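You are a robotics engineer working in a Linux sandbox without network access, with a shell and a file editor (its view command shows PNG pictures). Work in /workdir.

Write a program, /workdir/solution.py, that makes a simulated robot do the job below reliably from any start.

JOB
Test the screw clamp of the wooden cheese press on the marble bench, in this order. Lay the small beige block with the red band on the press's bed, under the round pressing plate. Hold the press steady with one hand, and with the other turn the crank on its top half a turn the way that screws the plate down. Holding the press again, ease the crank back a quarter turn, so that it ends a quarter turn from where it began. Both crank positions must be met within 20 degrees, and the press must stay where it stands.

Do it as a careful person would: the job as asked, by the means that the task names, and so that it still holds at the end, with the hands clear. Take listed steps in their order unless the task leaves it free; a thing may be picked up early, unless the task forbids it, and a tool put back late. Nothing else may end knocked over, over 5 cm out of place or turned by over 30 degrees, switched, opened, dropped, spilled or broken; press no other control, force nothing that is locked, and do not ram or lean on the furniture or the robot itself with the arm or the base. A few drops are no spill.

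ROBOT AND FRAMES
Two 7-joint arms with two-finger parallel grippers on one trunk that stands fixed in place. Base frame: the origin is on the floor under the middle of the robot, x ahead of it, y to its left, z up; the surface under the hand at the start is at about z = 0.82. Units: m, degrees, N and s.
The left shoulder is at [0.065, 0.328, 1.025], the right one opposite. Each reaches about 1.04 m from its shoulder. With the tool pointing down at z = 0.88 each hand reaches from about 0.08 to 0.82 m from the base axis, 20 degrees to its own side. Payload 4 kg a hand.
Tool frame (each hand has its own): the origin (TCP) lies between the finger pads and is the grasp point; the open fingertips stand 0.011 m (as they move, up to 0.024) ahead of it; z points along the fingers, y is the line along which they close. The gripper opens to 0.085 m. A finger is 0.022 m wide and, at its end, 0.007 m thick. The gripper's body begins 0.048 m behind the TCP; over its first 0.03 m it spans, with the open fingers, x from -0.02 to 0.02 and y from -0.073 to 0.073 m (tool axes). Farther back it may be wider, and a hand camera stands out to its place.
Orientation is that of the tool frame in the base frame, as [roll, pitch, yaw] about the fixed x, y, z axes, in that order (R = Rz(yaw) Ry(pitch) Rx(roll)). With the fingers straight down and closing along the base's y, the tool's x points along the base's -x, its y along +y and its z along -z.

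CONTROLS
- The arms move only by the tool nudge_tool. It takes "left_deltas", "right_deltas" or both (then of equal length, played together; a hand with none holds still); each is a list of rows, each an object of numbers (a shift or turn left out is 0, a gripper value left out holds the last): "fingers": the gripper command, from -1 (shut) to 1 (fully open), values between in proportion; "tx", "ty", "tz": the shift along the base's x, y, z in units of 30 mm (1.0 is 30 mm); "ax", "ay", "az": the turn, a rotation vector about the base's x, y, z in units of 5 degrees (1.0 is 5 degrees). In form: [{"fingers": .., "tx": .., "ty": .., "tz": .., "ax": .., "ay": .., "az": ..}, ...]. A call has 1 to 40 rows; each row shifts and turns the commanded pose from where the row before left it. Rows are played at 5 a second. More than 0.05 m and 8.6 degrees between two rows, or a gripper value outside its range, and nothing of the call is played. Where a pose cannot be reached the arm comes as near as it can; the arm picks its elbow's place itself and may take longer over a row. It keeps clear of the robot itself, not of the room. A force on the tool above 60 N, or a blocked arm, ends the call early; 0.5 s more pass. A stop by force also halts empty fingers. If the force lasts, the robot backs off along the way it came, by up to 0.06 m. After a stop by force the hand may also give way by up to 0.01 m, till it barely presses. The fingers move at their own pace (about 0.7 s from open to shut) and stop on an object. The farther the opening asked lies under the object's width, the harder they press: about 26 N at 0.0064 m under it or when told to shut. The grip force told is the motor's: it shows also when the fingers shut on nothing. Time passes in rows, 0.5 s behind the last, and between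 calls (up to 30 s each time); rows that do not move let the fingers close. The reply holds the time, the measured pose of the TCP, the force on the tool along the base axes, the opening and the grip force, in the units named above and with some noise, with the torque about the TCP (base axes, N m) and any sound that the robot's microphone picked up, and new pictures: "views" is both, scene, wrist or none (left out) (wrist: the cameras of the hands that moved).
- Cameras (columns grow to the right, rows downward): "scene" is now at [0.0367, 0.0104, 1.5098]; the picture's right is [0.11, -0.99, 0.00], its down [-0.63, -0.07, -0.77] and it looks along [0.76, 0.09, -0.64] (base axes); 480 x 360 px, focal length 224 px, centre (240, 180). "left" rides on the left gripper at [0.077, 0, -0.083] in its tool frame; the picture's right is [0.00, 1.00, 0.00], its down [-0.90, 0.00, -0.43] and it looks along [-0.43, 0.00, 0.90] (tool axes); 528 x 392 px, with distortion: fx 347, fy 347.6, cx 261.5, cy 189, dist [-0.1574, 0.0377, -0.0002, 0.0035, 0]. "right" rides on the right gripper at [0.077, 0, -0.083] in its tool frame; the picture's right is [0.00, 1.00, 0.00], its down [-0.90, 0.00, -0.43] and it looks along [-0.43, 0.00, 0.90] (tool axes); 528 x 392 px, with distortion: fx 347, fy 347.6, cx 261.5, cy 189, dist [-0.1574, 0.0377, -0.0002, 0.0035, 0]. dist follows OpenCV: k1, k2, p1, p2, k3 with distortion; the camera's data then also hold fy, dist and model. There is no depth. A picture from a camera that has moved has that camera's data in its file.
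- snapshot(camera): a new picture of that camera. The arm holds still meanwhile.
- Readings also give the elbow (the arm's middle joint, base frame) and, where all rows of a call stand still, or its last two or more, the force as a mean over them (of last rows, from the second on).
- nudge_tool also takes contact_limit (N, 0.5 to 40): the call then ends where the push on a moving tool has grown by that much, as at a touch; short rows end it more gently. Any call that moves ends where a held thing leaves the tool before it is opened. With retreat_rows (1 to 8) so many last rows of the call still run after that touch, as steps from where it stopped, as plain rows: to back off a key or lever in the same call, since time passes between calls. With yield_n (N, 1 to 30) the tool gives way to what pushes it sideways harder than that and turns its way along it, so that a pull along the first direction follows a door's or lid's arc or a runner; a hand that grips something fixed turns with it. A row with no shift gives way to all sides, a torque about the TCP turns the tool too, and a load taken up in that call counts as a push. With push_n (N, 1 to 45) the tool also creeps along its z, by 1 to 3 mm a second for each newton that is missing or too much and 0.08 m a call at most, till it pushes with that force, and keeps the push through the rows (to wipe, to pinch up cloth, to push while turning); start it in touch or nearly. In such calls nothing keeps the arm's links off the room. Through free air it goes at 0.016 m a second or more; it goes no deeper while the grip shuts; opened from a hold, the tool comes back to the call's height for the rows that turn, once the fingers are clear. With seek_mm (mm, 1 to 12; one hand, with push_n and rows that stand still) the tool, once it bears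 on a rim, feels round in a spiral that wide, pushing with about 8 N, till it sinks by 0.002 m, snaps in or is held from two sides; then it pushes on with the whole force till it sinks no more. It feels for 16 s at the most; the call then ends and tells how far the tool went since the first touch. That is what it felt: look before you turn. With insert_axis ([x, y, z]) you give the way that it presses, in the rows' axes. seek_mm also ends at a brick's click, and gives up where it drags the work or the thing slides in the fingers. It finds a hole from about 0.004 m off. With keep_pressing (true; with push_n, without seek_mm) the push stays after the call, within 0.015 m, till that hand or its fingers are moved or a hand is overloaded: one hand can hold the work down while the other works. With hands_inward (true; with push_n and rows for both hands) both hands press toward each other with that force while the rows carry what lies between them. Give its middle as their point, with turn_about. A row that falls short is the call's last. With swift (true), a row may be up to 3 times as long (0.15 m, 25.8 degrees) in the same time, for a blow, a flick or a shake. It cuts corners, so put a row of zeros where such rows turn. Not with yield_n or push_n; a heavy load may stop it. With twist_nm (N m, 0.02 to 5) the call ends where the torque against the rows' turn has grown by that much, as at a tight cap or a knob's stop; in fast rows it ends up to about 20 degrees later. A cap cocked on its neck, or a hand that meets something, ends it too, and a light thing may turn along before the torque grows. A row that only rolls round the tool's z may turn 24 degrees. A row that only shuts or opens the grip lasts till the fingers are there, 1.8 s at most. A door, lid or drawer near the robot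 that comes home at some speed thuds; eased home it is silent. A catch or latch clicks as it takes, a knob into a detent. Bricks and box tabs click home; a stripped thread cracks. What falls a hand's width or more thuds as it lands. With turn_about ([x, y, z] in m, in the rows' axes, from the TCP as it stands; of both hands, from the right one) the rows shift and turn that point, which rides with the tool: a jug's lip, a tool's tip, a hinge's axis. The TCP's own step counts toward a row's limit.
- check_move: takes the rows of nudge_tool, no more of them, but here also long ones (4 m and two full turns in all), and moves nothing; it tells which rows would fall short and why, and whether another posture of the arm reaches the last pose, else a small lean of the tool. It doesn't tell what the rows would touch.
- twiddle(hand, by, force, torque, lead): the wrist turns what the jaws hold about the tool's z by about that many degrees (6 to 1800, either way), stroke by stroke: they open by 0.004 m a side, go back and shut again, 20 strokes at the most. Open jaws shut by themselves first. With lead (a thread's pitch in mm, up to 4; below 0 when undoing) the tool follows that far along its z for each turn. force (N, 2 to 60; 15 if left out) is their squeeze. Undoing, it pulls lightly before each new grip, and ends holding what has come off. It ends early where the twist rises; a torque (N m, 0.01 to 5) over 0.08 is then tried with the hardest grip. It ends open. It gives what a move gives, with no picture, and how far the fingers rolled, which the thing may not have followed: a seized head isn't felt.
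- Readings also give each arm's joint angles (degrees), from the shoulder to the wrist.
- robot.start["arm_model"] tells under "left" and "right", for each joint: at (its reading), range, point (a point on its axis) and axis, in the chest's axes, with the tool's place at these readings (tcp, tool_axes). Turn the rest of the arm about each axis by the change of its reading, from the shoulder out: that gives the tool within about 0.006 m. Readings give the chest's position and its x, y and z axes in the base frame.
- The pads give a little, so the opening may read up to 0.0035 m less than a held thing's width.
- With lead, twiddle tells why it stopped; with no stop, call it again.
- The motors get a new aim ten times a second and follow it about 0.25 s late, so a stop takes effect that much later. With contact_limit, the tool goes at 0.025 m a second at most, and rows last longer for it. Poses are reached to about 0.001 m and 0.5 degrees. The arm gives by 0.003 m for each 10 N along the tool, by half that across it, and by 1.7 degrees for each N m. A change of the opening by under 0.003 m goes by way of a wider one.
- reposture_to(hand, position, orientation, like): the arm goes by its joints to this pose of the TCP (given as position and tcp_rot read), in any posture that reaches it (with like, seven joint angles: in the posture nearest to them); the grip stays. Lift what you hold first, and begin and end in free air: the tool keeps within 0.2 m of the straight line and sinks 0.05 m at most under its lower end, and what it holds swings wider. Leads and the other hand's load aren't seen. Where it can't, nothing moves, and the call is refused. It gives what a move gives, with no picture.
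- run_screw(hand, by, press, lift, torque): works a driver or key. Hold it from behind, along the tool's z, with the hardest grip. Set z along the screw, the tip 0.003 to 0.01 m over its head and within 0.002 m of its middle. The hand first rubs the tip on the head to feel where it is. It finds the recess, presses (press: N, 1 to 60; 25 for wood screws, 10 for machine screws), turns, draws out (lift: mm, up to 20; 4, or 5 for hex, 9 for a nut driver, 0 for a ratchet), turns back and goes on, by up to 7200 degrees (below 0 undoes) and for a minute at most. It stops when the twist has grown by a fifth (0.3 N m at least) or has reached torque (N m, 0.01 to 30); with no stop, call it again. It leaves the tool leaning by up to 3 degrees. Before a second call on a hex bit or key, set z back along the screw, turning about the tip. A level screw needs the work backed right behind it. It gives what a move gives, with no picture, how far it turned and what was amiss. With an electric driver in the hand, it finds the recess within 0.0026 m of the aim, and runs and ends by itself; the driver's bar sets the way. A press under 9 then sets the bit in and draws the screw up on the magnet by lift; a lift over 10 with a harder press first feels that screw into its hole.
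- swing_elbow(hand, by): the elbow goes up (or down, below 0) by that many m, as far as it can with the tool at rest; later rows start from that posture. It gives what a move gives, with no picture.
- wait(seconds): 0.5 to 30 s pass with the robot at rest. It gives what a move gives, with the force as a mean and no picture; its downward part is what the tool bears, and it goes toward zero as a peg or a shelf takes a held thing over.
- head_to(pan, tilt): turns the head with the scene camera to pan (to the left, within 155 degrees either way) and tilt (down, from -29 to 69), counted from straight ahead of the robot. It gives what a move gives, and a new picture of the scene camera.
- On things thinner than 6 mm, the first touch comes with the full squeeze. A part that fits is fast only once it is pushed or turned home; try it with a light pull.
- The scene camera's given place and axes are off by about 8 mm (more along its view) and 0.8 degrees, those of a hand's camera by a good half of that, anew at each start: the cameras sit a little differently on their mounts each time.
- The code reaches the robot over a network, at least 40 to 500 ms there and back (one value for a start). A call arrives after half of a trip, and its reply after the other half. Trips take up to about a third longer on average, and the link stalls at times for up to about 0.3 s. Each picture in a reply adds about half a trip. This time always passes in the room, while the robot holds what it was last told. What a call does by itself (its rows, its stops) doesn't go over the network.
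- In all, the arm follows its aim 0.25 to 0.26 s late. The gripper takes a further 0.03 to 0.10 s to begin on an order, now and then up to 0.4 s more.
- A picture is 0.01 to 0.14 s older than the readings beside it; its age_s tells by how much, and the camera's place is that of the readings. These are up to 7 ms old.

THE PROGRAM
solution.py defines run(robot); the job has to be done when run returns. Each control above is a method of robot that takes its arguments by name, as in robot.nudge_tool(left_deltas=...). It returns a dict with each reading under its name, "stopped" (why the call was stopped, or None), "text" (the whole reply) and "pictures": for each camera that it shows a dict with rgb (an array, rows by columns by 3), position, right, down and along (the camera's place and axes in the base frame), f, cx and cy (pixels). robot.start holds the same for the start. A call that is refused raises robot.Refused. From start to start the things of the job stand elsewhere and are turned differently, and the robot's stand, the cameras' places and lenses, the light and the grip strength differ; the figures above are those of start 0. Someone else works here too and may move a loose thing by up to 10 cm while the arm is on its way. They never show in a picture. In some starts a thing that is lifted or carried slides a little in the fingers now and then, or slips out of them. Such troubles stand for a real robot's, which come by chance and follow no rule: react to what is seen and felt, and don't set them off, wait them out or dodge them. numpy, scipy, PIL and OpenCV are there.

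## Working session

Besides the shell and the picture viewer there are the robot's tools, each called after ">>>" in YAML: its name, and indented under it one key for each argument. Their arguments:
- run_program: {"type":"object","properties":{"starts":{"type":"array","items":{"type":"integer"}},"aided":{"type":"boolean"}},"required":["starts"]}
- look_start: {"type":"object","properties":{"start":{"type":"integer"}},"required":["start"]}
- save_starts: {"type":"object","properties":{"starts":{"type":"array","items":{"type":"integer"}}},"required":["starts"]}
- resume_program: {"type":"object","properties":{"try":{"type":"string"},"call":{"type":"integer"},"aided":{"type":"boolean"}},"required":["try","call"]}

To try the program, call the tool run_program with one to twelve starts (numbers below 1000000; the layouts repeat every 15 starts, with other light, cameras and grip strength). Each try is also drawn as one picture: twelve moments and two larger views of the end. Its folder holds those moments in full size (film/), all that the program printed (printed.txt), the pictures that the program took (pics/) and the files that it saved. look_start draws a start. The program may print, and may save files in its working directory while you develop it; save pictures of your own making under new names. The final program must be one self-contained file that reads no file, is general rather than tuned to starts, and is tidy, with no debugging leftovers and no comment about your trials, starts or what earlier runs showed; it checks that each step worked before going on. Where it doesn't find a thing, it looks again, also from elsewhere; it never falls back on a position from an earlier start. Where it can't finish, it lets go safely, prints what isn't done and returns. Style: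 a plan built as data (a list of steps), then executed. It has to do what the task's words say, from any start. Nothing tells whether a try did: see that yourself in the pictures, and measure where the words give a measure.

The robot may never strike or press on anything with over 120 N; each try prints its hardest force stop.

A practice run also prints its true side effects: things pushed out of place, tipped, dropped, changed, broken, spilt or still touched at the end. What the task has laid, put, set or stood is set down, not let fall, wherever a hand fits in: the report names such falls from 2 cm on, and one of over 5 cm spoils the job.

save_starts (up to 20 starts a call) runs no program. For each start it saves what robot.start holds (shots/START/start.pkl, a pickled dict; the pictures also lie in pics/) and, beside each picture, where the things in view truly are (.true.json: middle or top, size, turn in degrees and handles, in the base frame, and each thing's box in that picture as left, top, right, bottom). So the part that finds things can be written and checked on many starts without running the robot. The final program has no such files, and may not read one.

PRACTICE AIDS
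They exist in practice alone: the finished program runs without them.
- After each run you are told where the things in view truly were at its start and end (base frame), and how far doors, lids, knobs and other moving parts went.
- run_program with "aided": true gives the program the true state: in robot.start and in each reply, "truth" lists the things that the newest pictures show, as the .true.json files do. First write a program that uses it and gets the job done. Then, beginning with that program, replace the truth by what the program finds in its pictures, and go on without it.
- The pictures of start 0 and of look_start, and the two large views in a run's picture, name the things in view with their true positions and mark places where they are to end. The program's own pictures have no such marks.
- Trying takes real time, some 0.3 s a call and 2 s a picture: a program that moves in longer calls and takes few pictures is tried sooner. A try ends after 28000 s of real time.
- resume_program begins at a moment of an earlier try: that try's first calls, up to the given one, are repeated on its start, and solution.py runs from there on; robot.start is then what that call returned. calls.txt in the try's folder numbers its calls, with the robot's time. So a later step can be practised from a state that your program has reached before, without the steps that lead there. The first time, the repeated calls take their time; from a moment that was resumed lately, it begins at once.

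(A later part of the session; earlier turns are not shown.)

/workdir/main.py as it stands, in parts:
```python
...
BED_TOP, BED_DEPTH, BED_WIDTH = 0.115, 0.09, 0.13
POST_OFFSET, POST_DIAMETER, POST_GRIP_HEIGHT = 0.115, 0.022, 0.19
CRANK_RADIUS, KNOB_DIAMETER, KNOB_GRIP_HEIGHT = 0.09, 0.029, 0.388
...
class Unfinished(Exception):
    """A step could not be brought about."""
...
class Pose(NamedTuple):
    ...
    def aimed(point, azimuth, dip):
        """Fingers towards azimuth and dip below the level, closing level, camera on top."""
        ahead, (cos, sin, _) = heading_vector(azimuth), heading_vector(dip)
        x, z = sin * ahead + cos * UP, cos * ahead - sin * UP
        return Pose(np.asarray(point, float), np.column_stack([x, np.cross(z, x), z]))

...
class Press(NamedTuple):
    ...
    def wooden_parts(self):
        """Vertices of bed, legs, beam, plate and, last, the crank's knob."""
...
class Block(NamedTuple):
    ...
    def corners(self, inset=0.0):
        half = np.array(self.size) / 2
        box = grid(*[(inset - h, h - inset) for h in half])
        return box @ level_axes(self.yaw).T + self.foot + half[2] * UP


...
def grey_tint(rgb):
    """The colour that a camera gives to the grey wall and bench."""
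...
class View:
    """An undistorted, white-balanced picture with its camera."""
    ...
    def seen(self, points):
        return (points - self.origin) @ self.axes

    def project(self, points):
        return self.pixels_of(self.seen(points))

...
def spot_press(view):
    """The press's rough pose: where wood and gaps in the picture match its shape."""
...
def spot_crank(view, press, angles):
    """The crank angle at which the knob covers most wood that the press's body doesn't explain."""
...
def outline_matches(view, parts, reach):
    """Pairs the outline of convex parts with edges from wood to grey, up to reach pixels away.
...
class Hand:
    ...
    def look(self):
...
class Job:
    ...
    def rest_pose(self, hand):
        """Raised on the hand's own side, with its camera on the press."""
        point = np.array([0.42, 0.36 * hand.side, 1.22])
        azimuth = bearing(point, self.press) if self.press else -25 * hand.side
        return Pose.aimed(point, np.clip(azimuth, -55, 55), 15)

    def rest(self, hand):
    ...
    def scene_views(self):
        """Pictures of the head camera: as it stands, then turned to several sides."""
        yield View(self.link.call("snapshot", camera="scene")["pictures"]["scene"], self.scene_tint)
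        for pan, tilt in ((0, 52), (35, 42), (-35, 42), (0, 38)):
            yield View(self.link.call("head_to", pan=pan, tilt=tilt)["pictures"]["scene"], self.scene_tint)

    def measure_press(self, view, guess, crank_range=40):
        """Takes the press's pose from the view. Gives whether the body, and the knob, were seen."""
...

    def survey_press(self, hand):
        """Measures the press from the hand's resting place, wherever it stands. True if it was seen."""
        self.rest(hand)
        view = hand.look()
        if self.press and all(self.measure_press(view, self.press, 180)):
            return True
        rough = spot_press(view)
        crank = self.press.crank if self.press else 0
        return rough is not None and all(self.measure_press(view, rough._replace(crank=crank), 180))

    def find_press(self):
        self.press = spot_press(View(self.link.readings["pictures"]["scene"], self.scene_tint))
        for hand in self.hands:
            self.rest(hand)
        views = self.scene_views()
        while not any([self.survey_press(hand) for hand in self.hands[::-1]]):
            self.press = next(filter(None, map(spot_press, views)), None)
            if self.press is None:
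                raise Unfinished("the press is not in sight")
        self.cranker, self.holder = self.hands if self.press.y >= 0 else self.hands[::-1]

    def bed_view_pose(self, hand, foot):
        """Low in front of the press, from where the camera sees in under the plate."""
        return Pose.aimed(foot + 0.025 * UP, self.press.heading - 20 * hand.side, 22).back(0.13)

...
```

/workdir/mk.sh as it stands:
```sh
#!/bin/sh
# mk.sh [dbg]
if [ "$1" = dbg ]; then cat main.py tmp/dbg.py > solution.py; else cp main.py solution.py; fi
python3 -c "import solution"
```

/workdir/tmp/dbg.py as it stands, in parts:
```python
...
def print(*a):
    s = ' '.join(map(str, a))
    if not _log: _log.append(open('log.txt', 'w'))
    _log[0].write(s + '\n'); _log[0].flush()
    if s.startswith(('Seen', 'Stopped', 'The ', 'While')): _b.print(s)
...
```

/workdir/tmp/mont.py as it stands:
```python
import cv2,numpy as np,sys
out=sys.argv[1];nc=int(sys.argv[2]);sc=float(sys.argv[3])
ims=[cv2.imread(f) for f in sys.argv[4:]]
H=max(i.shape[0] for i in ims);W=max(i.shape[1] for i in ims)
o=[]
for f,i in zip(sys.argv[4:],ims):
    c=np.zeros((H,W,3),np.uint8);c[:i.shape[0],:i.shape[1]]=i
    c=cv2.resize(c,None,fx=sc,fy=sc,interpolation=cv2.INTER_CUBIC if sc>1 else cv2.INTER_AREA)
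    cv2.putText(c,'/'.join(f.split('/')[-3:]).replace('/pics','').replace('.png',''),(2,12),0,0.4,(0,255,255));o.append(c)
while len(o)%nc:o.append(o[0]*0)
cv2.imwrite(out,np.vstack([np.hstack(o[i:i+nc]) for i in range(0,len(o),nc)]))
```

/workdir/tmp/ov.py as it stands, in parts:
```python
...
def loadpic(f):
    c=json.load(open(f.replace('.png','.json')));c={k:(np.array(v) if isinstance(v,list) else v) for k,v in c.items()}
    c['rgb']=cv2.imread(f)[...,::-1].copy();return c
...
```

>>> run_program:
  starts: [7,9,3,5]
  aided: true

```text
start 7: the program ran to its end; ended at 40 s after 19 calls; force stops 0; side effects: none; picture: runs/008_start7/film.png
truly, at the start (base frame, m): guava paste block middle [0.708, -0.078, 0.83], turned -155.0 degrees; cheese press bed top [0.92, 0.1, 0.935], turned -90.0 degrees; cheese press middle [0.902, 0.1, 0.985], turned -90.0 degrees; cheese press screw middle [0.92, 0.042, 1.185], turned to 0.0 degrees (shut 0.0, open 360.0); hooped curd middle [0.7, 0.35, 0.848], turned 90.0 degrees
truly, at the end (base frame, m): guava paste block middle [0.708, -0.078, 0.83], turned -155.0 degrees; cheese press bed top [0.92, 0.1, 0.935], turned -90.0 degrees; cheese press middle [0.902, 0.1, 0.985], turned -90.0 degrees; cheese press screw middle [0.92, 0.042, 1.185], turned to 0.0 degrees (shut 0.0, open 360.0)
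truly, parts that move: cheese press screw turns from 0 (shut) to 360 (open) degrees: 0 at the start, 0 to 0 on the way, 0 at the end
Stopped: the press is not in sight. Not done: find the press; lay the block under the plate; draw the hands back; hold the press; turn the crank half a turn down; let go of the press; see that the plate sank; hold the press again; ease the crank back a quarter turn; let go of the press again; take the hands clear; see that the press stayed in its place.

start 9: the program ran to its end; ended at 226 s after 87 calls; force stops 0; side effects: none; picture: runs/008_start9/film.png
truly, at the start (base frame, m): guava paste block middle [0.358, 0.056, 0.83], turned 177.0 degrees; cheese press bed top [0.67, 0.15, 0.935], turned -90.0 degrees; cheese press middle [0.652, 0.15, 0.985], turned -90.0 degrees; cheese press screw middle [0.67, 0.092, 1.185], turned to 0.0 degrees (shut 0.0, open 360.0); hooped curd middle [0.45, 0.4, 0.848], turned 90.0 degrees; butter churn crank middle [0.63, -0.465, 1.03], turned to -0.0 degrees (shut 0.0, open 360.0); cream jug middle [0.479, -0.168, 0.883], turned 150.0 degrees; butter churn middle [0.637, -0.4, 0.95], turned -90.0 degrees; hooped curd middle [0.45, 0.52, 0.848], turned 90.0 degrees; cheese press spindle middle [0.67, 0.15, 1.086], slid to 0.0 (shut 0.0, open 0.048); churn dasher middle [0.63, -0.4, 0.889], turned to -0.0 degrees (shut 0.0, open 360.0); sprung follower of the cheese press middle [0.67, 0.15, 1.028], slid to -0.0 (shut 0.0, open 0.02); whey cup middle [0.535, 0.134, 0.858], turned -90.0 degrees
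truly, at the end (base frame, m): guava paste block middle [0.67, 0.153, 0.945], turned 109.0 degrees; cheese press bed top [0.67, 0.154, 0.935], turned -91.0 degrees; cheese press middle [0.652, 0.154, 0.985], turned -91.0 degrees; cheese press screw middle [0.612, 0.157, 1.185], turned to 92.6 degrees (shut 0.0, open 360.0); butter churn crank middle [0.63, -0.465, 1.03], turned to -0.0 degrees (shut 0.0, open 360.0); cheese press spindle middle [0.67, 0.154, 1.083], slid to 0.0031 (shut 0.0, open 0.048); butter churn middle [0.637, -0.4, 0.95], turned -90.0 degrees; hooped curd middle [0.45, 0.4, 0.848], turned 90.0 degrees; sprung follower of the cheese press middle [0.67, 0.154, 1.025], slid to -0.0 (shut 0.0, open 0.02); churn dasher middle [0.63, -0.4, 0.889], turned to -0.0 degrees (shut 0.0, open 360.0); cream jug middle [0.479, -0.168, 0.883], turned 150.0 degrees; first meat safe door middle [0.609, -0.225, 1.549], turned to 0.0 degrees (shut 0.0, open 100.0); hooped curd middle [0.45, 0.52, 0.848], turned 90.0 degrees; second meat safe door middle [0.609, -0.575, 1.549], turned to 0.0 degrees (shut 0.0, open 100.0); whey cup middle [0.535, 0.134, 0.858], turned -90.0 degrees
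truly, parts that move: cheese press screw turns from 0 (shut) to 360 (open) degrees: 0 at the start, 0 to 177.1 on the way, 92.6 at the end; butter churn crank turns from 0 (shut) to 360 (open) degrees: -0 at the start, -0 to -0 on the way, -0 at the end; cheese press spindle slides from 0 (shut) to 48 (open) mm: 0 at the start, 0 to 5.9 on the way, 3.1 at the end; churn dasher turns from 0 (shut) to 360 (open) degrees: -0 at the start, -0 to -0 on the way, -0 at the end; sprung follower of the cheese press slides from 0 (shut) to 20 (open) mm: -0 at the start, -0 to -0 on the way, -0 at the end; first meat safe door turns from 0 (shut) to 100 (open) degrees: 0 at the start, 0 to 0 on the way, 0 at the end; second meat safe door turns from 0 (shut) to 100 (open) degrees: 0 at the start, 0 to 0 on the way, 0 at the end; dishcloth drawer slides from 0 (shut) to 331 (open) mm: 0 at the start, 0 to 0 on the way, 0 at the end
The block lies 0 mm from the middle of the bed.
Seen: the crank stands 177 degrees from where it began.
Seen: the plate has sunk by 6 mm.
Seen: the crank stands 93 degrees from where it began.

start 3: the program ran to its end; ended at 217 s after 101 calls; force stops 0; side effects: none; picture: runs/008_start3/film.png
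truly, at the start (base frame, m): guava paste block middle [0.363, 0.1, 0.83], turned -50.0 degrees; cheese press bed top [0.67, 0.1, 0.935], turned -90.0 degrees; cheese press middle [0.652, 0.1, 0.985], turned -90.0 degrees; cheese press screw middle [0.67, 0.042, 1.185], turned to 0.0 degrees (shut 0.0, open 360.0); hooped curd middle [0.45, 0.35, 0.848], turned 90.0 degrees; cream jug middle [0.479, -0.218, 0.883], turned 150.0 degrees; hooped curd middle [0.45, 0.47, 0.848], turned 90.0 degrees; butter churn crank middle [0.63, -0.515, 1.03], turned to -0.0 degrees (shut 0.0, open 360.0); butter churn middle [0.637, -0.45, 0.95], turned -90.0 degrees; churn dasher middle [0.63, -0.45, 0.889], turned to -0.0 degrees (shut 0.0, open 360.0); cheese press spindle middle [0.67, 0.1, 1.086], slid to 0.0 (shut 0.0, open 0.048); sprung follower of the cheese press middle [0.67, 0.1, 1.028], slid to -0.0 (shut 0.0, open 0.02); whey cup middle [0.535, 0.084, 0.858], turned -90.0 degrees
truly, at the end (base frame, m): guava paste block middle [0.673, 0.102, 0.945], turned -70.0 degrees; cheese press bed top [0.67, 0.103, 0.935], turned -91.0 degrees; cheese press middle [0.652, 0.103, 0.985], turned -91.0 degrees; cheese press screw middle [0.612, 0.108, 1.185], turned to 94.0 degrees (shut 0.0, open 360.0); butter churn crank middle [0.63, -0.515, 1.03], turned to -0.0 degrees (shut 0.0, open 360.0); hooped curd middle [0.45, 0.35, 0.848], turned 90.0 degrees; cream jug middle [0.479, -0.218, 0.883], turned 150.0 degrees; butter churn middle [0.637, -0.45, 0.95], turned -90.0 degrees; cheese press spindle middle [0.67, 0.103, 1.083], slid to 0.0031 (shut 0.0, open 0.048); hooped curd middle [0.45, 0.47, 0.848], turned 90.0 degrees; first meat safe door middle [0.609, -0.275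, 1.549], turned to 0.0 degrees (shut 0.0, open 100.0); churn dasher middle [0.63, -0.45, 0.889], turned to -0.0 degrees (shut 0.0, open 360.0); sprung follower of the cheese press middle [0.67, 0.103, 1.025], slid to -0.0 (shut 0.0, open 0.02)
truly, parts that move: cheese press screw turns from 0 (shut) to 360 (open) degrees: 0 at the start, 0 to 178.4 on the way, 94 at the end; butter churn crank turns from 0 (shut) to 360 (open) degrees: -0 at the start, -0 to -0 on the way, -0 at the end; churn dasher turns from 0 (shut) to 360 (open) degrees: -0 at the start, -0 to -0 on the way, -0 at the end; cheese press spindle slides from 0 (shut) to 48 (open) mm: 0 at the start, 0 to 5.9 on the way, 3.1 at the end; sprung follower of the cheese press slides from 0 (shut) to 20 (open) mm: -0 at the start, -0 to -0 on the way, -0 at the end; first meat safe door turns from 0 (shut) to 100 (open) degrees: 0 at the start, 0 to 0 on the way, 0 at the end; dishcloth drawer slides from 0 (shut) to 331 (open) mm: 0 at the start, 0 to 0 on the way, 0 at the end; lantern crank turns from 0 (shut) to 360 (open) degrees: -0 at the start, -0 to -0 on the way, -0 at the end
The block lies 2 mm from the middle of the bed.
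Seen: the crank stands 178 degrees from where it began.
Seen: the plate has sunk by 7 mm.
Seen: the crank stands 94 degrees from where it began.

start 5: the program ran to its end; ended at 224 s after 87 calls; force stops 0; side effects: none; picture: runs/008_start5/film.png
truly, at the start (base frame, m): guava paste block middle [0.518, 0.11, 0.83], turned -134.0 degrees; cheese press bed top [0.77, 0.1, 0.935], turned -90.0 degrees; cheese press middle [0.752, 0.1, 0.985], turned -90.0 degrees; cheese press screw middle [0.77, 0.042, 1.185], turned to 0.0 degrees (shut 0.0, open 360.0); hooped curd middle [0.55, 0.35, 0.848], turned 90.0 degrees; cream jug middle [0.579, -0.218, 0.883], turned 150.0 degrees; hooped curd middle [0.55, 0.47, 0.848], turned 90.0 degrees; butter churn crank middle [0.73, -0.515, 1.03], turned to -0.0 degrees (shut 0.0, open 360.0); butter churn middle [0.737, -0.45, 0.95], turned -90.0 degrees; churn dasher middle [0.73, -0.45, 0.889], turned to -0.0 degrees (shut 0.0, open 360.0)
truly, at the end (base frame, m): guava paste block middle [0.77, 0.104, 0.945], turned -161.0 degrees; cheese press bed top [0.769, 0.102, 0.935], turned -91.0 degrees; cheese press middle [0.751, 0.102, 0.985], turned -91.0 degrees; cheese press screw middle [0.71, 0.103, 1.185], turned to 90.0 degrees (shut 0.0, open 360.0); hooped curd middle [0.55, 0.35, 0.848], turned 90.0 degrees; butter churn crank middle [0.73, -0.515, 1.03], turned to -0.0 degrees (shut 0.0, open 360.0); cream jug middle [0.579, -0.218, 0.883], turned 150.0 degrees; hooped curd middle [0.55, 0.47, 0.848], turned 90.0 degrees; first meat safe door middle [0.709, -0.275, 1.549], turned to 0.0 degrees (shut 0.0, open 100.0); butter churn middle [0.737, -0.45, 0.95], turned -90.0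 degrees
truly, parts that move: cheese press screw turns from 0 (shut) to 360 (open) degrees: 0 at the start, 0 to 176 on the way, 90 at the end; butter churn crank turns from 0 (shut) to 360 (open) degrees: -0 at the start, -0 to -0 on the way, -0 at the end; churn dasher turns from 0 (shut) to 360 (open) degrees: -0 at the start, -0 to -0 on the way, -0 at the end; first meat safe door turns from 0 (shut) to 100 (open) degrees: 0 at the start, 0 to 0 on the way, 0 at the end; sprung follower of the cheese press slides from 0 (shut) to 20 (open) mm: -0 at the start, -0 to -0 on the way, -0 at the end; cheese press spindle slides from 0 (shut) to 48 (open) mm: 0 at the start, 0 to 5.9 on the way, 3 at the end; dishcloth drawer slides from 0 (shut) to 331 (open) mm: 0 at the start, 0 to 0 on the way, 0 at the end; lantern crank turns from 0 (shut) to 360 (open) degrees: -0 at the start, -0 to -0 on the way, -0 at the end
The block lies 1 mm from the middle of the bed.
Seen: the crank stands 176 degrees from where it began.
Seen: the plate has sunk by 6 mm.
Seen: the crank stands 90 degrees from where it began.
```

```bash
cd /workdir; ls runs/008_start7 runs/008_start7/pics | tr '\n' ' '; cut -c1-170 runs/008_start7/log.txt | head -40; python3 tmp/mont.py tmp/m.png 2 1.2 runs/008_start7/pics/003_right.png runs/008_start7/pics/004_left.png
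```

```text
runs/008_start7: calls.txt film film.png log.txt pics printed.txt solution.py  runs/008_start7/pics: 000_left.json 000_left.png 000_right.json 000_right.png 000_scene.json 000_scene.png 005_right.json 005_right.png 006_left.json 006_left.png 007_scene.json 007_scene.png 008_right.json 008_right.png 009_left.json 009_left.png 010_scene.json 010_scene.png 011_right.json 011_right.png 012_left.json 012_left.png 013_scene.json 013_scene.png 014_right.json 014_right.png 015_left.json 015_left.png 016_scene.json 016_scene.png 017_right.json 017_right.png 018_left.json 018_left.png 019_scene.json 019_scene.png 020_right.json 020_right.png 021_left.json 021_left.png < spot_press view => Press(0.9170,0.0984,h0.2,c-3.4,d-0.0015) (0.2s) 
> enter left [Pose([0.42 0.36 1.22],az-28,dip15)]
  #1 reposture_to left n=0 t=9 p=[0.42 0.36 1.22] F=[-1.4  0.2 -0.2] w=0.0853/0 q=[-119   58 -132  127   30   23   10] T [0.708, -0.078, 0.83] -155
< enter  => True (0.2s) 
> enter right [Pose([ 0.42 -0.36  1.22],az43,dip15)]
  #2 nudge_tool right n=26 t=16 p=[ 0.421 -0.361  1.219] F=[-0.5 -0.1  0.5] w=0.0853/0 q=[ 48 -39  69 120 -44  49  92] T [0.708, -0.078, 0.83] -155
< enter  => True (0.2s) 
> survey_press right
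  #3 snapshot {'camera': 'right'} T [0.708, -0.078, 0.83] -155
  < mount_error_from_fingers view Pose([ 0.421 -0.361  1.219],az43,dip15) 0.085 => [ 0.001 -0.005  0.001] (0.2s) 
  < measure_press view Press(0.9170,0.0984,h0.2,c-3.4,d-0.0015) 180 => [True,False] (0.5s) Press(0.9252,0.1013,h-0.0,c-3.4,d-0.0008)
  < spot_press view => Press(0.9253,0.1012,h-0.1,c10.5,d-0.0008) (0.4s) 
  < measure_press view Press(0.9253,0.1012,h-0.1,c-3.4,d-0.0008) 180 => [True,False] (0.4s) Press(0.9251,0.1012,h-0.1,c-3.4,d-0.0008)
< survey_press  => False (1.5s) 
> survey_press left
  #4 snapshot {'camera': 'left'} T [0.708, -0.078, 0.83] -155
  < mount_error_from_fingers view Pose([0.421 0.36  1.22 ],az-28,dip15) 0.085 => [-0.    -0.002  0.009] (0.2s) 
  < measure_press view Press(0.9251,0.1012,h-0.1,c-3.4,d-0.0008) 180 => [True,False] (0.3s) Press(0.9222,0.1008,h0.3,c-3.4,d-0.0005)
  < spot_press view => Press(0.9223,0.1010,h0.4,c-0.0,d-0.0005) (0.2s) 
  < measure_press view Press(0.9223,0.1010,h0.4,c-3.4,d-0.0005) 180 => [True,False] (0.3s) Press(0.9222,0.1007,h0.4,c-3.4,d-0.0004)
< survey_press  => False (1.1s) 
#5 snapshot {'camera': 'scene'} T [0.708, -0.078, 0.83] -155
< spot_press view => Press(0.9162,0.0984,h-0.0,c-3.4,d-0.0016) (0.2s) 
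> survey_press right
  #6 snapshot {'camera': 'right'} T [0.708, -0.078, 0.83] -155
  < measure_press view Press(0.9162,0.0984,h-0.0,c-3.4,d-0.0016) 180 => [True,False] (0.6s) Press(0.9246,0.1009,h-0.1,c-3.4,d-0.0007)
  < spot_press view => Press(0.9247,0.1010,h-0.2,c12.0,d-0.0007) (0.4s) 
  < measure_press view Press(0.9247,0.1010,h-0.2,c-3.4,d-0.0007) 180 => [True,False] (0.6s) Press(0.9244,0.1008,h-0.1,c-3.4,d-0.0007)
< survey_press  => False (1.6s) 
> survey_press left
  #7 snapshot {'camera': 'left'} T [0.708, -0.078, 0.83] -155
  < measure_press view Press(0.9244,0.1008,h-0.1,c-3.4,d-0.0007) 180 => [True,False] (0.3s) Press(0.9223,0.1009,h0.3,c-3.4,d-0.0005)
  < spot_press view => Press(0.9224,0.1010,h0.4,c-0.0,d-0.0005) (0.2s) 
  < measure_press view Press(0.9224,0.1010,h0.4,c-3.4,d-0.0005) 180 => [True,False] (0.3s) Press(0.9223,0.1009,h0.3,c-3.4,d-0.0005)
< survey_press  => False (0.9s) 
#8 head_to {'pan': 0, 'tilt': 52} T [0.708, -0.078, 0.83] -155
< spot_press view => Press(0.9183,0.0971,h0.5,c-3.3,d-0.0010) (0.3s) 
> survey_press right
  #9 snapshot {'camera': 'right'} T [0.708, -0.078, 0.83] -155
  < measure_press view Press(0.9183,0.0971,h0.5,c-3.3,d-0.0010) 180 => [True,False] (0.4s) Press(0.9244,0.1011,h-0.1,c-3.3,d-0.0009)[ WARN:0@0.015] global loadsave.cpp:275 findDecoder imread_('runs/008_start7/pics/003_right.png'): can't open/read file: check file path/integrity
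[ WARN:0@0.015] global loadsave.cpp:275 findDecoder imread_('runs/008_start7/pics/004_left.png'): can't open/read file: check file path/integrity
Traceback (most recent call last):
  File "/workdir/tmp/mont.py", line 4, in <module>
    H=max(i.shape[0] for i in ims);W=max(i.shape[1] for i in ims)
  File "/workdir/tmp/mont.py", line 4, in <genexpr>
    H=max(i.shape[0] for i in ims);W=max(i.shape[1] for i in ims)
          ^^^^^^^
AttributeError: 'NoneType' object has no attribute 'shape'
```

View /workdir/tmp/m.png

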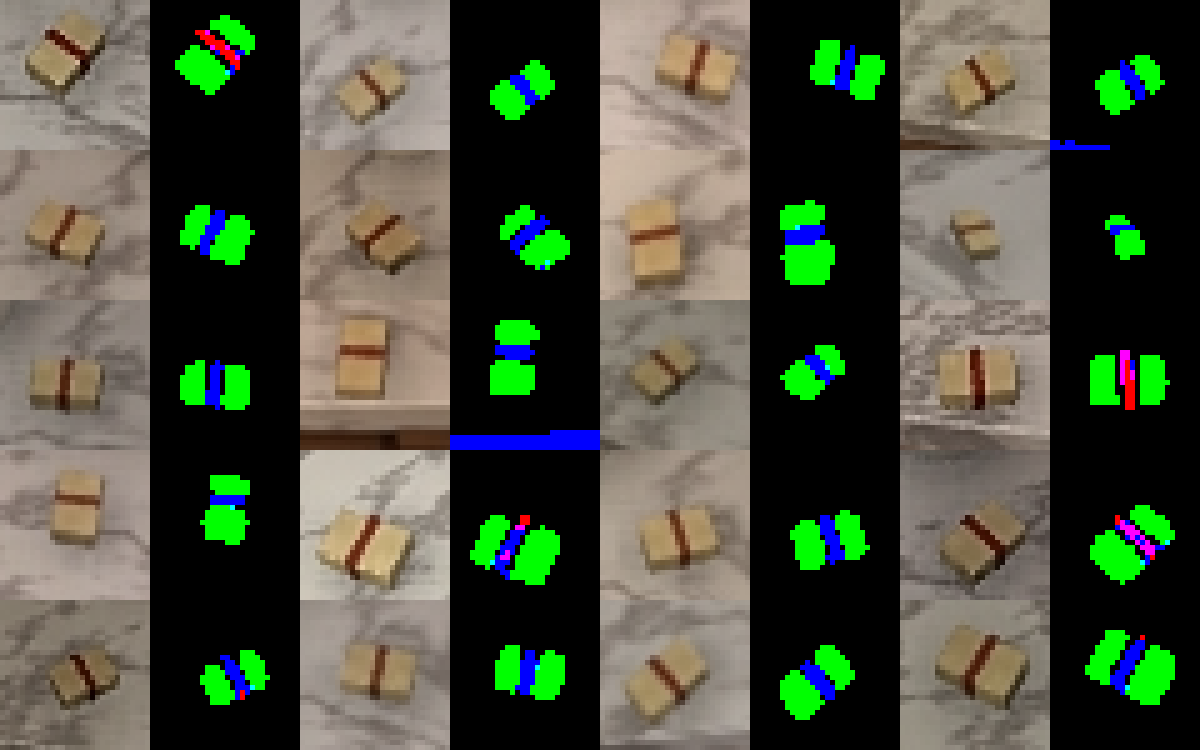

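```bash
cd /workdir; cat > tmp/show.py <<'E'
"""show.py out run picname press(x,y,h,c,d) [mount]: picture with masks and outline matches"""
import sys;sys.path.insert(0,'.');sys.path.insert(0,'tmp')
from main import *
from ov import loadpic
import glob
def getview(f,me=(0,0,0)):
    pic=loadpic(f);cam=f.split('_')[-1]
    fs=sorted(g for g in glob.glob(f.rsplit('/',1)[0]+'/*_'+cam) if cam=='scene.png' or '/000_' not in g)
    v=View(pic,grey_tint(loadpic(fs[0])['rgb']),np.array(me));rgb=pic['rgb']
    if 'dist' in pic:
        K=np.diag([*v.focal,1.]);K[:2,2]=v.centre;rgb=cv2.undistort(rgb,K,pic['dist'])
    v.bgr=np.ascontiguousarray(rgb[...,::-1]);return v
def render(v,press=None,block=None,sc=2,pts=None):
    im=cv2.resize(v.bgr,None,fx=sc,fy=sc,interpolation=cv2.INTER_CUBIC)
    px=lambda p:np.round((p+.5)*sc-.5).astype(np.int32)
    if press:
        for part in press.wooden_parts(): cv2.polylines(im,[cv2.convexHull(px(v.project(part)))],True,(0,255,0),1)
        w,n,e,o=outline_matches(v,press.wooden_parts(),3)
        for p in px(e): cv2.circle(im,tuple(map(int,p)),2,(255,0,255),-1)
    if block: cv2.polylines(im,[cv2.convexHull(px(v.project(block.corners())))],True,(255,255,0),1)
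    if pts is not None:
        for p in px(v.project(pts)): cv2.circle(im,tuple(map(int,p)),1,(0,0,255),-1)
    return im
def masks(v,sc=2): return cv2.resize(np.dstack([v.wood,v.beige,v.red]).astype(np.uint8)*255,None,fx=sc,fy=sc,interpolation=cv2.INTER_NEAREST)
E
python3 - <<'E'
import sys;sys.path.insert(0,'tmp')
from show import *
o=[]
for f,me,p in (('005_right',(.001,-.005,.001),Press(.9252,.1013,0,0)),('006_left',(0,-.002,.009),Press(.9222,.1008,.3,0))):
    v=getview(f'runs/008_start7/pics/{f}.png',me)
    print(spot_crank(v,p,np.arange(-180,180,3)))
    o.append(render(v,p,sc=3)[:700,450:1100])
cv2.imwrite('tmp/m.png',np.hstack(o))
E
```

```text
None
None
```

View /workdir/tmp/m.png

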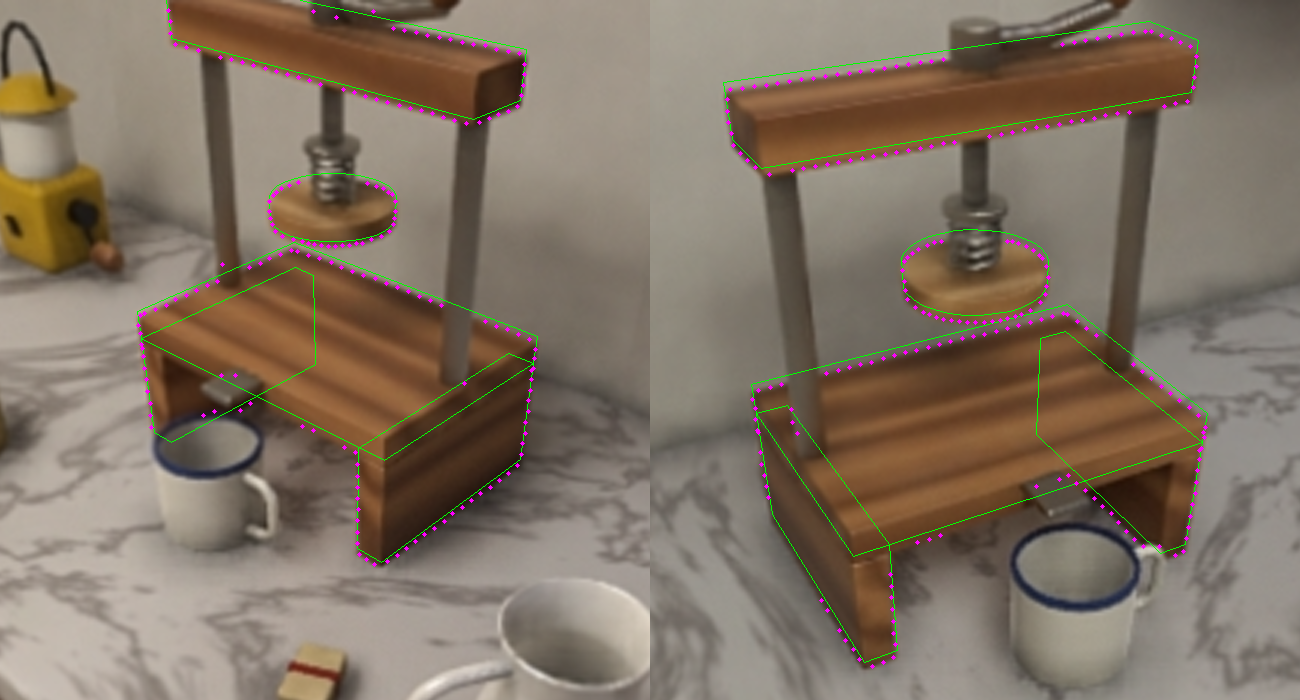

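```bash
cd /workdir; for k in 9 3; do sed -n '/draw the hands back/,$p' runs/008_start$k/log.txt | grep -E '^ *#|measure' | sed -E 's/ q=\[[^]]*\]//; s/view Press\([^)]*\)//; s/nudge_tool //' | cut -c1-140 | grep -vE 'F=\[ ?-?0\.[0-9]? +-?0\.[0-9]? +-?0\.[0-9]? ?\] w=0.06' | grep -v snapshot; echo; done
```

```text
  #43 reposture_to right n=0 t=115 p=[ 0.525 -0.048  1.054] F=[0.1 0.8 0.4] w=0.0709/0 T [0.671, 0.15, 0.945] 109
< measure_press  0 => [True,False] (0.2s) Press(0.6695,0.1507,h0.1,c0.3,d-0.0004)
#48 right n=6 t=124 p=[0.668 0.032 1.009] F=[ 0.9 -2.1 -0.5] w=0.0195/30 T [0.671, 0.15, 0.945] 110
    #49 reposture_to left n=0 t=130 p=[0.507 0.089 1.252] F=[ 0.2 -0.4 -0.3] w=0.0852/0 T [0.671, 0.15, 0.945] 110
  < measure_press  => [True,True] (0.8s) Press(0.6698,0.1507,h0.0,c0.2,d-0.0007)
#54 left n=6 t=140 p=[0.668 0.06  1.208] F=[0.  0.1 0.3] w=0.0279/9 T [0.671, 0.15, 0.945] 109
#55 left n=38 t=152 p=[0.673 0.238 1.207] F=[-4.7 -1.8  0.4] w=0.0276/8 T [0.671, 0.153, 0.945] 109
  #58 left n=6 t=159 p=[0.567 0.334 1.247] F=[ 1.1  0.1 -0.4] w=0.0653/0 T [0.671, 0.153, 0.945] 109
  < measure_press  => [True,True] (0.4s) Press(0.6696,0.1536,h-0.8,c177.2,d0.0018)
  #63 right n=6 t=168 p=[ 0.542 -0.038  1.048] F=[ 1.   0.2 -0.2] w=0.0651/0 T [0.671, 0.153, 0.945] 109
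< measure_press  0 => [True,False] (0.2s) Press(0.6697,0.1542,h-0.9,c177.2,d0.0056)
< measure_press  0 => [True,False] (0.2s) Press(0.6695,0.1546,h-0.9,c177.2,d0.0055)
#69 right n=4 t=176 p=[0.667 0.04  1.012] F=[-1.3  0.1 -0.4] w=0.0651/0 T [0.671, 0.153, 0.945] 109
#70 right n=6 t=179 p=[0.668 0.037 1.013] F=[ 0.5 -4.2  0.8] w=0.0197/33 T [0.671, 0.153, 0.945] 109
  < measure_press  => [True,True] (0.5s) Press(0.6701,0.1535,h-0.8,c177.1,d0.0030)
#76 left n=6 t=190 p=[0.666 0.244 1.208] F=[-0.3 -0.1  0.4] w=0.0281/8 T [0.671, 0.153, 0.945] 109
#77 left n=19 t=196 p=[0.582 0.158 1.207] F=[-0.5  4.4 -0.5] w=0.0281/9 T [0.67, 0.153, 0.945] 109
  < measure_press  => [True,True] (0.4s) Press(0.6698,0.1538,h-0.7,c93.1,d0.0023)

  #57 reposture_to right n=0 t=117 p=[ 0.507 -0.057  1.054] F=[ 0.5 -0.3  0.6] w=0.0709/0 T [0.674, 0.1, 0.945] -70
< measure_press  0 => [True,False] (0.2s) Press(0.6720,0.0998,h-0.6,c0.3,d0.0000)
#62 right n=6 t=125 p=[ 0.669 -0.017  1.011] F=[ 0.7 -2.5 -0.8] w=0.0196/37 T [0.673, 0.1, 0.945] -70
    #63 left n=15 t=130 p=[0.51  0.04  1.252] F=[-0.3  0.7 -0.3] w=0.0854/0 T [0.673, 0.1, 0.945] -70
  < measure_press  => [True,True] (0.5s) Press(0.6693,0.1016,h0.3,c-0.1,d-0.0009)
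#68 left n=6 t=138 p=[0.669 0.01  1.208] F=[-1.8 -1.1  0.7] w=0.0280/15 T [0.673, 0.1, 0.945] -70
#69 left n=38 t=151 p=[0.672 0.191 1.208] F=[-7.6 -1.1 -1.3] w=0.0280/18 T [0.674, 0.102, 0.946] -70
  < measure_press  => [True,True] (0.4s) Press(0.6706,0.1035,h-0.5,c178.2,d0.0022)
  #77 right n=6 t=165 p=[ 0.528 -0.053  1.049] F=[-1.1  0.  -0.4] w=0.0656/0 T [0.673, 0.102, 0.945] -70
< measure_press  0 => [True,False] (0.3s) Press(0.6716,0.1024,h-1.3,c178.2,d0.0058)
< measure_press  0 => [True,False] (0.2s) Press(0.6719,0.1024,h-1.3,c178.2,d0.0059)
#81 right n=1 t=168 p=[ 0.507 -0.052  1.054] F=[ 0.4 -0.7  1. ] w=0.0656/0 T [0.673, 0.102, 0.945] -70
#83 right n=3 t=173 p=[ 0.666 -0.013  1.012] F=[ 0.4 -0.5 -1.1] w=0.0656/0 T [0.673, 0.102, 0.945] -70
#84 right n=6 t=175 p=[ 0.666 -0.015  1.012] F=[ 1.  -2.5  0.5] w=0.0198/34 T [0.673, 0.102, 0.945] -70
  < measure_press  => [True,True] (0.4s) Press(0.6707,0.1036,h-0.5,c178.3,d0.0035)
#87 left n=1 t=178 p=[0.547 0.301 1.252] F=[ 0.4 -1.3  0.2] w=0.0654/0 T [0.673, 0.102, 0.945] -70
#90 left n=6 t=185 p=[0.668 0.193 1.208] F=[-2.2 -2.3  0.4] w=0.0276/14 T [0.673, 0.102, 0.945] -70
#91 left n=20 t=192 p=[0.582 0.109 1.208] F=[-2.2  6.7 -0.7] w=0.0276/15 T [0.673, 0.102, 0.945] -70
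  < measure_press  => [True,True] (0.4s) Press(0.6698,0.1041,h-0.4,c94.2,d0.0027)
  #100 reposture_to right n=0 t=211 p=[ 0.42 -0.36  1.22] F=[ 0.5 -1.1  0.4] w=0.0652/0 T [0.673, 0.102, 0.945] -70
```

```bash
cd /workdir; python3 - <<'E'
s=open('main.py').read()
s=s.replace("return Pose.aimed(point, np.clip(azimuth, -55, 55), 15)","return Pose.aimed(point, np.clip(azimuth, -55, 55), 5)")
old=s[s.index('    def survey_press('):s.index('    def bed_view_pose(')]
new='''    def survey_press(self, hand):
        """Measures the press from the hand's resting place, wherever it stands. True if it was seen."""
        self.rest(hand)
        view = hand.look()
        if self.press and self.measure_press(view, self.press, 180)[0]:
            return True
        rough = spot_press(view)
        crank = self.press.crank if self.press else 0
        return rough is not None and self.measure_press(view, rough._replace(crank=crank), 180)[0]

    def find_press(self):
        """Spots the press with the head camera and measures it with those of the hands."""
        first = View(self.link.readings["pictures"]["scene"], self.scene_tint)
        for view in itertools.chain([first], self.scene_views()):
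            self.press = spot_press(view)
            if any([self.survey_press(hand) for hand in self.hands]):
                self.cranker, self.holder = self.hands if self.press.y >= 0 else self.hands[::-1]
                return
        raise Unfinished("the press is not in sight")

'''
s=s.replace(old,new)
s=s.replace("POST_GRIP_HEIGHT = 0.115, 0.022, 0.19","POST_GRIP_HEIGHT = 0.1165, 0.022, 0.19")
open('main.py','w').write(s)
E
./mk.sh dbg
```

```text
(no output)
```

>>> run_program:
  starts: [7,1,2,4]
  aided: true

```text
start 7: the program ran to its end; ended at 203 s after 87 calls; force stops 0; side effects: none; picture: runs/009_start7/film.png
truly, at the start (base frame, m): guava paste block middle [0.708, -0.078, 0.83], turned -155.0 degrees; cheese press bed top [0.92, 0.1, 0.935], turned -90.0 degrees; cheese press middle [0.902, 0.1, 0.985], turned -90.0 degrees; cheese press screw middle [0.92, 0.042, 1.185], turned to 0.0 degrees (shut 0.0, open 360.0); hooped curd middle [0.7, 0.35, 0.848], turned 90.0 degrees
truly, at the end (base frame, m): guava paste block middle [0.919, 0.099, 0.945], turned -160.0 degrees; cheese press bed top [0.92, 0.1, 0.935], turned -90.0 degrees; cheese press middle [0.902, 0.1, 0.985], turned -90.0 degrees; cheese press screw middle [0.861, 0.104, 1.185], turned to 93.3 degrees (shut 0.0, open 360.0)
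truly, parts that move: cheese press screw turns from 0 (shut) to 360 (open) degrees: 0 at the start, 0 to 177.4 on the way, 93.3 at the end; sprung follower of the cheese press slides from 0 (shut) to 20 (open) mm: -0 at the start, -0 to -0 on the way, -0 at the end; cheese press spindle slides from 0 (shut) to 48 (open) mm: 0 at the start, 0 to 5.9 on the way, 3.1 at the end; churn dasher turns from 0 (shut) to 360 (open) degrees: -0 at the start, -0 to -0 on the way, -0 at the end; mould drawer slides from 0 (shut) to 331 (open) mm: 0 at the start, 0 to 0 on the way, 0 at the end; dishcloth drawer slides from 0 (shut) to 331 (open) mm: 0 at the start, 0 to 0 on the way, 0 at the end; lantern crank turns from 0 (shut) to 360 (open) degrees: -0 at the start, -0 to -0 on the way, -0 at the end; butter churn crank turns from 0 (shut) to 360 (open) degrees: -0 at the start, -0 to -0 on the way, -0 at the end
The block lies 2 mm from the middle of the bed.
Seen: the crank stands 178 degrees from where it began.
Seen: the plate has sunk by 6 mm.
Seen: the crank stands 94 degrees from where it began.

start 1: the program ran to its end; ended at 199 s after 87 calls; force stops 0; side effects: none; picture: runs/009_start1/film.png
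truly, at the start (base frame, m): guava paste block middle [0.439, 0.065, 0.83], turned 126.0 degrees; cheese press bed top [0.72, 0.05, 0.935], turned -90.0 degrees; cheese press middle [0.702, 0.05, 0.985], turned -90.0 degrees; cheese press screw middle [0.72, -0.008, 1.185], turned to 0.0 degrees (shut 0.0, open 360.0); cream jug middle [0.529, -0.268, 0.883], turned 150.0 degrees; hooped curd middle [0.5, 0.3, 0.848], turned 90.0 degrees; hooped curd middle [0.5, 0.42, 0.848], turned 90.0 degrees; butter churn crank middle [0.68, -0.565, 1.03], turned to -0.0 degrees (shut 0.0, open 360.0); butter churn middle [0.687, -0.5, 0.95], turned -90.0 degrees; churn dasher middle [0.68, -0.5, 0.889], turned to -0.0 degrees (shut 0.0, open 360.0)
truly, at the end (base frame, m): guava paste block middle [0.721, 0.048, 0.945], turned 109.0 degrees; cheese press bed top [0.719, 0.049, 0.935], turned -90.0 degrees; cheese press middle [0.702, 0.049, 0.985], turned -90.0 degrees; cheese press screw middle [0.661, 0.05, 1.185], turned to 91.1 degrees (shut 0.0, open 360.0); cream jug middle [0.529, -0.268, 0.883], turned 150.0 degrees; butter churn crank middle [0.68, -0.565, 1.03], turned to -0.0 degrees (shut 0.0, open 360.0); hooped curd middle [0.5, 0.3, 0.848], turned 90.0 degrees; hooped curd middle [0.5, 0.42, 0.848], turned 90.0 degrees; first meat safe door middle [0.659, -0.325, 1.549], turned to 0.0 degrees (shut 0.0, open 100.0); butter churn middle [0.687, -0.5, 0.95], turned -90.0 degrees; churn dasher middle [0.68, -0.5, 0.889], turned to -0.0 degrees (shut 0.0, open 360.0)
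truly, parts that move: cheese press screw turns from 0 (shut) to 360 (open) degrees: 0 at the start, 0 to 179.4 on the way, 91.1 at the end; butter churn crank turns from 0 (shut) to 360 (open) degrees: -0 at the start, -0 to -0 on the way, -0 at the end; churn dasher turns from 0 (shut) to 360 (open) degrees: -0 at the start, -0 to -0 on the way, -0 at the end; first meat safe door turns from 0 (shut) to 100 (open) degrees: 0 at the start, 0 to 0 on the way, 0 at the end; sprung follower of the cheese press slides from 0 (shut) to 20 (open) mm: -0 at the start, -0 to -0 on the way, -0 at the end; cheese press spindle slides from 0 (shut) to 48 (open) mm: 0 at the start, 0 to 6 on the way, 3 at the end; dishcloth drawer slides from 0 (shut) to 331 (open) mm: 0 at the start, 0 to 0 on the way, 0 at the end; lantern crank turns from 0 (shut) to 360 (open) degrees: -0 at the start, -0 to -0 on the way, -0 at the end
The block lies 3 mm from the middle of the bed.
Seen: the crank stands 179 degrees from where it began.
Seen: the plate has sunk by 7 mm.
Seen: the crank stands 91 degrees from where it began.

start 2: the program ran to its end; ended at 229 s after 94 calls; force stops 0; side effects: none; picture: runs/009_start2/film.png
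truly, at the start (base frame, m): guava paste block middle [0.479, 0.004, 0.83], turned 81.0 degrees; cheese press bed top [0.72, 0.1, 0.935], turned -90.0 degrees; cheese press middle [0.702, 0.1, 0.985], turned -90.0 degrees; cheese press screw middle [0.72, 0.042, 1.185], turned to 0.0 degrees (shut 0.0, open 360.0); hooped curd middle [0.5, 0.35, 0.848], turned 90.0 degrees; cream jug middle [0.529, -0.218, 0.883], turned 150.0 degrees; hooped curd middle [0.5, 0.47, 0.848], turned 90.0 degrees; butter churn crank middle [0.68, -0.515, 1.03], turned to -0.0 degrees (shut 0.0, open 360.0); butter churn middle [0.687, -0.45, 0.95], turned -90.0 degrees; churn dasher middle [0.68, -0.45, 0.889], turned to -0.0 degrees (shut 0.0, open 360.0); cheese press spindle middle [0.72, 0.1, 1.086], slid to 0.0 (shut 0.0, open 0.048); whey cup middle [0.585, 0.084, 0.858], turned -90.0 degrees; sprung follower of the cheese press middle [0.72, 0.1, 1.028], slid to -0.0 (shut 0.0, open 0.02)
truly, at the end (base frame, m): guava paste block middle [0.72, 0.101, 0.945], turned 20.0 degrees; cheese press bed top [0.719, 0.101, 0.935], turned -90.0 degrees; cheese press middle [0.702, 0.101, 0.985], turned -90.0 degrees; cheese press screw middle [0.661, 0.102, 1.185], turned to 90.5 degrees (shut 0.0, open 360.0); butter churn crank middle [0.68, -0.515, 1.03], turned to -0.0 degrees (shut 0.0, open 360.0); hooped curd middle [0.5, 0.35, 0.848], turned 90.0 degrees; cream jug middle [0.529, -0.218, 0.883], turned 150.0 degrees; hooped curd middle [0.5, 0.47, 0.848], turned 90.0 degrees; butter churn middle [0.687, -0.45, 0.95], turned -90.0 degrees; first meat safe door middle [0.659, -0.275, 1.549], turned to 0.0 degrees (shut 0.0, open 100.0); cheese press spindle middle [0.719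, 0.101, 1.083], slid to 0.003 (shut 0.0, open 0.048); churn dasher middle [0.68, -0.45, 0.889], turned to -0.0 degrees (shut 0.0, open 360.0); sprung follower of the cheese press middle [0.719, 0.101, 1.025], slid to -0.0 (shut 0.0, open 0.02)
truly, parts that move: cheese press screw turns from 0 (shut) to 360 (open) degrees: 0 at the start, 0 to 177.5 on the way, 90.5 at the end; butter churn crank turns from 0 (shut) to 360 (open) degrees: -0 at the start, -0 to -0 on the way, -0 at the end; churn dasher turns from 0 (shut) to 360 (open) degrees: -0 at the start, -0 to -0 on the way, -0 at the end; cheese press spindle slides from 0 (shut) to 48 (open) mm: 0 at the start, 0 to 5.9 on the way, 3 at the end; sprung follower of the cheese press slides from 0 (shut) to 20 (open) mm: -0 at the start, -0 to -0 on the way, -0 at the end; first meat safe door turns from 0 (shut) to 100 (open) degrees: 0 at the start, 0 to 0 on the way, 0 at the end; mould drawer slides from 0 (shut) to 331 (open) mm: 0 at the start, 0 to 0 on the way, 0 at the end; dishcloth drawer slides from 0 (shut) to 331 (open) mm: 0 at the start, 0 to 0 on the way, 0 at the end
The block lies 1 mm from the middle of the bed.
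Seen: the crank stands 177 degrees from where it began.
Seen: the plate has sunk by 7 mm.
Seen: the crank stands 91 degrees from where it began.

start 4: the program ran to its end; ended at 226 s after 87 calls; force stops 0; side effects: none; picture: runs/009_start4/film.png
truly, at the start (base frame, m): guava paste block middle [0.42, 0.126, 0.83], turned 73.0 degrees; cheese press bed top [0.67, 0.05, 0.935], turned -90.0 degrees; cheese press middle [0.652, 0.05, 0.985], turned -90.0 degrees; cheese press screw middle [0.67, -0.008, 1.185], turned to 0.0 degrees (shut 0.0, open 360.0); cream jug middle [0.479, -0.268, 0.883], turned 150.0 degrees; hooped curd middle [0.45, 0.3, 0.848], turned 90.0 degrees; hooped curd middle [0.45, 0.42, 0.848], turned 90.0 degrees; butter churn middle [0.637, -0.5, 0.95], turned -90.0 degrees; churn dasher middle [0.63, -0.5, 0.889], turned to -0.0 degrees (shut 0.0, open 360.0); cheese press spindle middle [0.67, 0.05, 1.086], slid to 0.0 (shut 0.0, open 0.048); sprung follower of the cheese press middle [0.67, 0.05, 1.028], slid to -0.0 (shut 0.0, open 0.02); whey cup middle [0.535, 0.034, 0.858], turned -90.0 degrees
truly, at the end (base frame, m): guava paste block middle [0.674, 0.046, 0.945], turned 20.0 degrees; cheese press bed top [0.669, 0.049, 0.935], turned -89.0 degrees; cheese press middle [0.652, 0.048, 0.985], turned -89.0 degrees; cheese press screw middle [0.611, 0.051, 1.185], turned to 93.5 degrees (shut 0.0, open 360.0); butter churn crank middle [0.63, -0.565, 1.03], turned to -0.0 degrees (shut 0.0, open 360.0); cream jug middle [0.479, -0.268, 0.883], turned 150.0 degrees; hooped curd middle [0.45, 0.42, 0.848], turned 90.0 degrees; hooped curd middle [0.45, 0.3, 0.848], turned 90.0 degrees; first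 meat safe door middle [0.609, -0.325, 1.549], turned to 0.0 degrees (shut 0.0, open 100.0); butter churn middle [0.637, -0.5, 0.95], turned -90.0 degrees; churn dasher middle [0.63, -0.5, 0.889], turned to -0.0 degrees (shut 0.0, open 360.0); cheese press spindle middle [0.669, 0.049, 1.083], slid to 0.0031 (shut 0.0, open 0.048); sprung follower of the cheese press middle [0.669, 0.049, 1.025], slid to -0.0 (shut 0.0, open 0.02)
truly, parts that move: cheese press screw turns from 0 (shut) to 360 (open) degrees: 0 at the start, 0 to 178.4 on the way, 93.5 at the end; churn dasher turns from 0 (shut) to 360 (open) degrees: -0 at the start, -0 to -0 on the way, -0 at the end; cheese press spindle slides from 0 (shut) to 48 (open) mm: 0 at the start, 0 to 5.9 on the way, 3.1 at the end; sprung follower of the cheese press slides from 0 (shut) to 20 (open) mm: -0 at the start, -0 to -0 on the way, -0 at the end; butter churn crank turns from 0 (shut) to 360 (open) degrees: -0 at the start, -0 to -0 on the way, -0 at the end; first meat safe door turns from 0 (shut) to 100 (open) degrees: 0 at the start, 0 to 0 on the way, 0 at the end; dishcloth drawer slides from 0 (shut) to 331 (open) mm: 0 at the start, 0 to 0 on the way, 0 at the end; lantern crank turns from 0 (shut) to 360 (open) degrees: -0 at the start, -0 to -0 on the way, -0 at the end
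The block lies 5 mm from the middle of the bed.
Seen: the crank stands 179 degrees from where it began.
Seen: the plate has sunk by 6 mm.
Seen: the crank stands 94 degrees from where it began.
```

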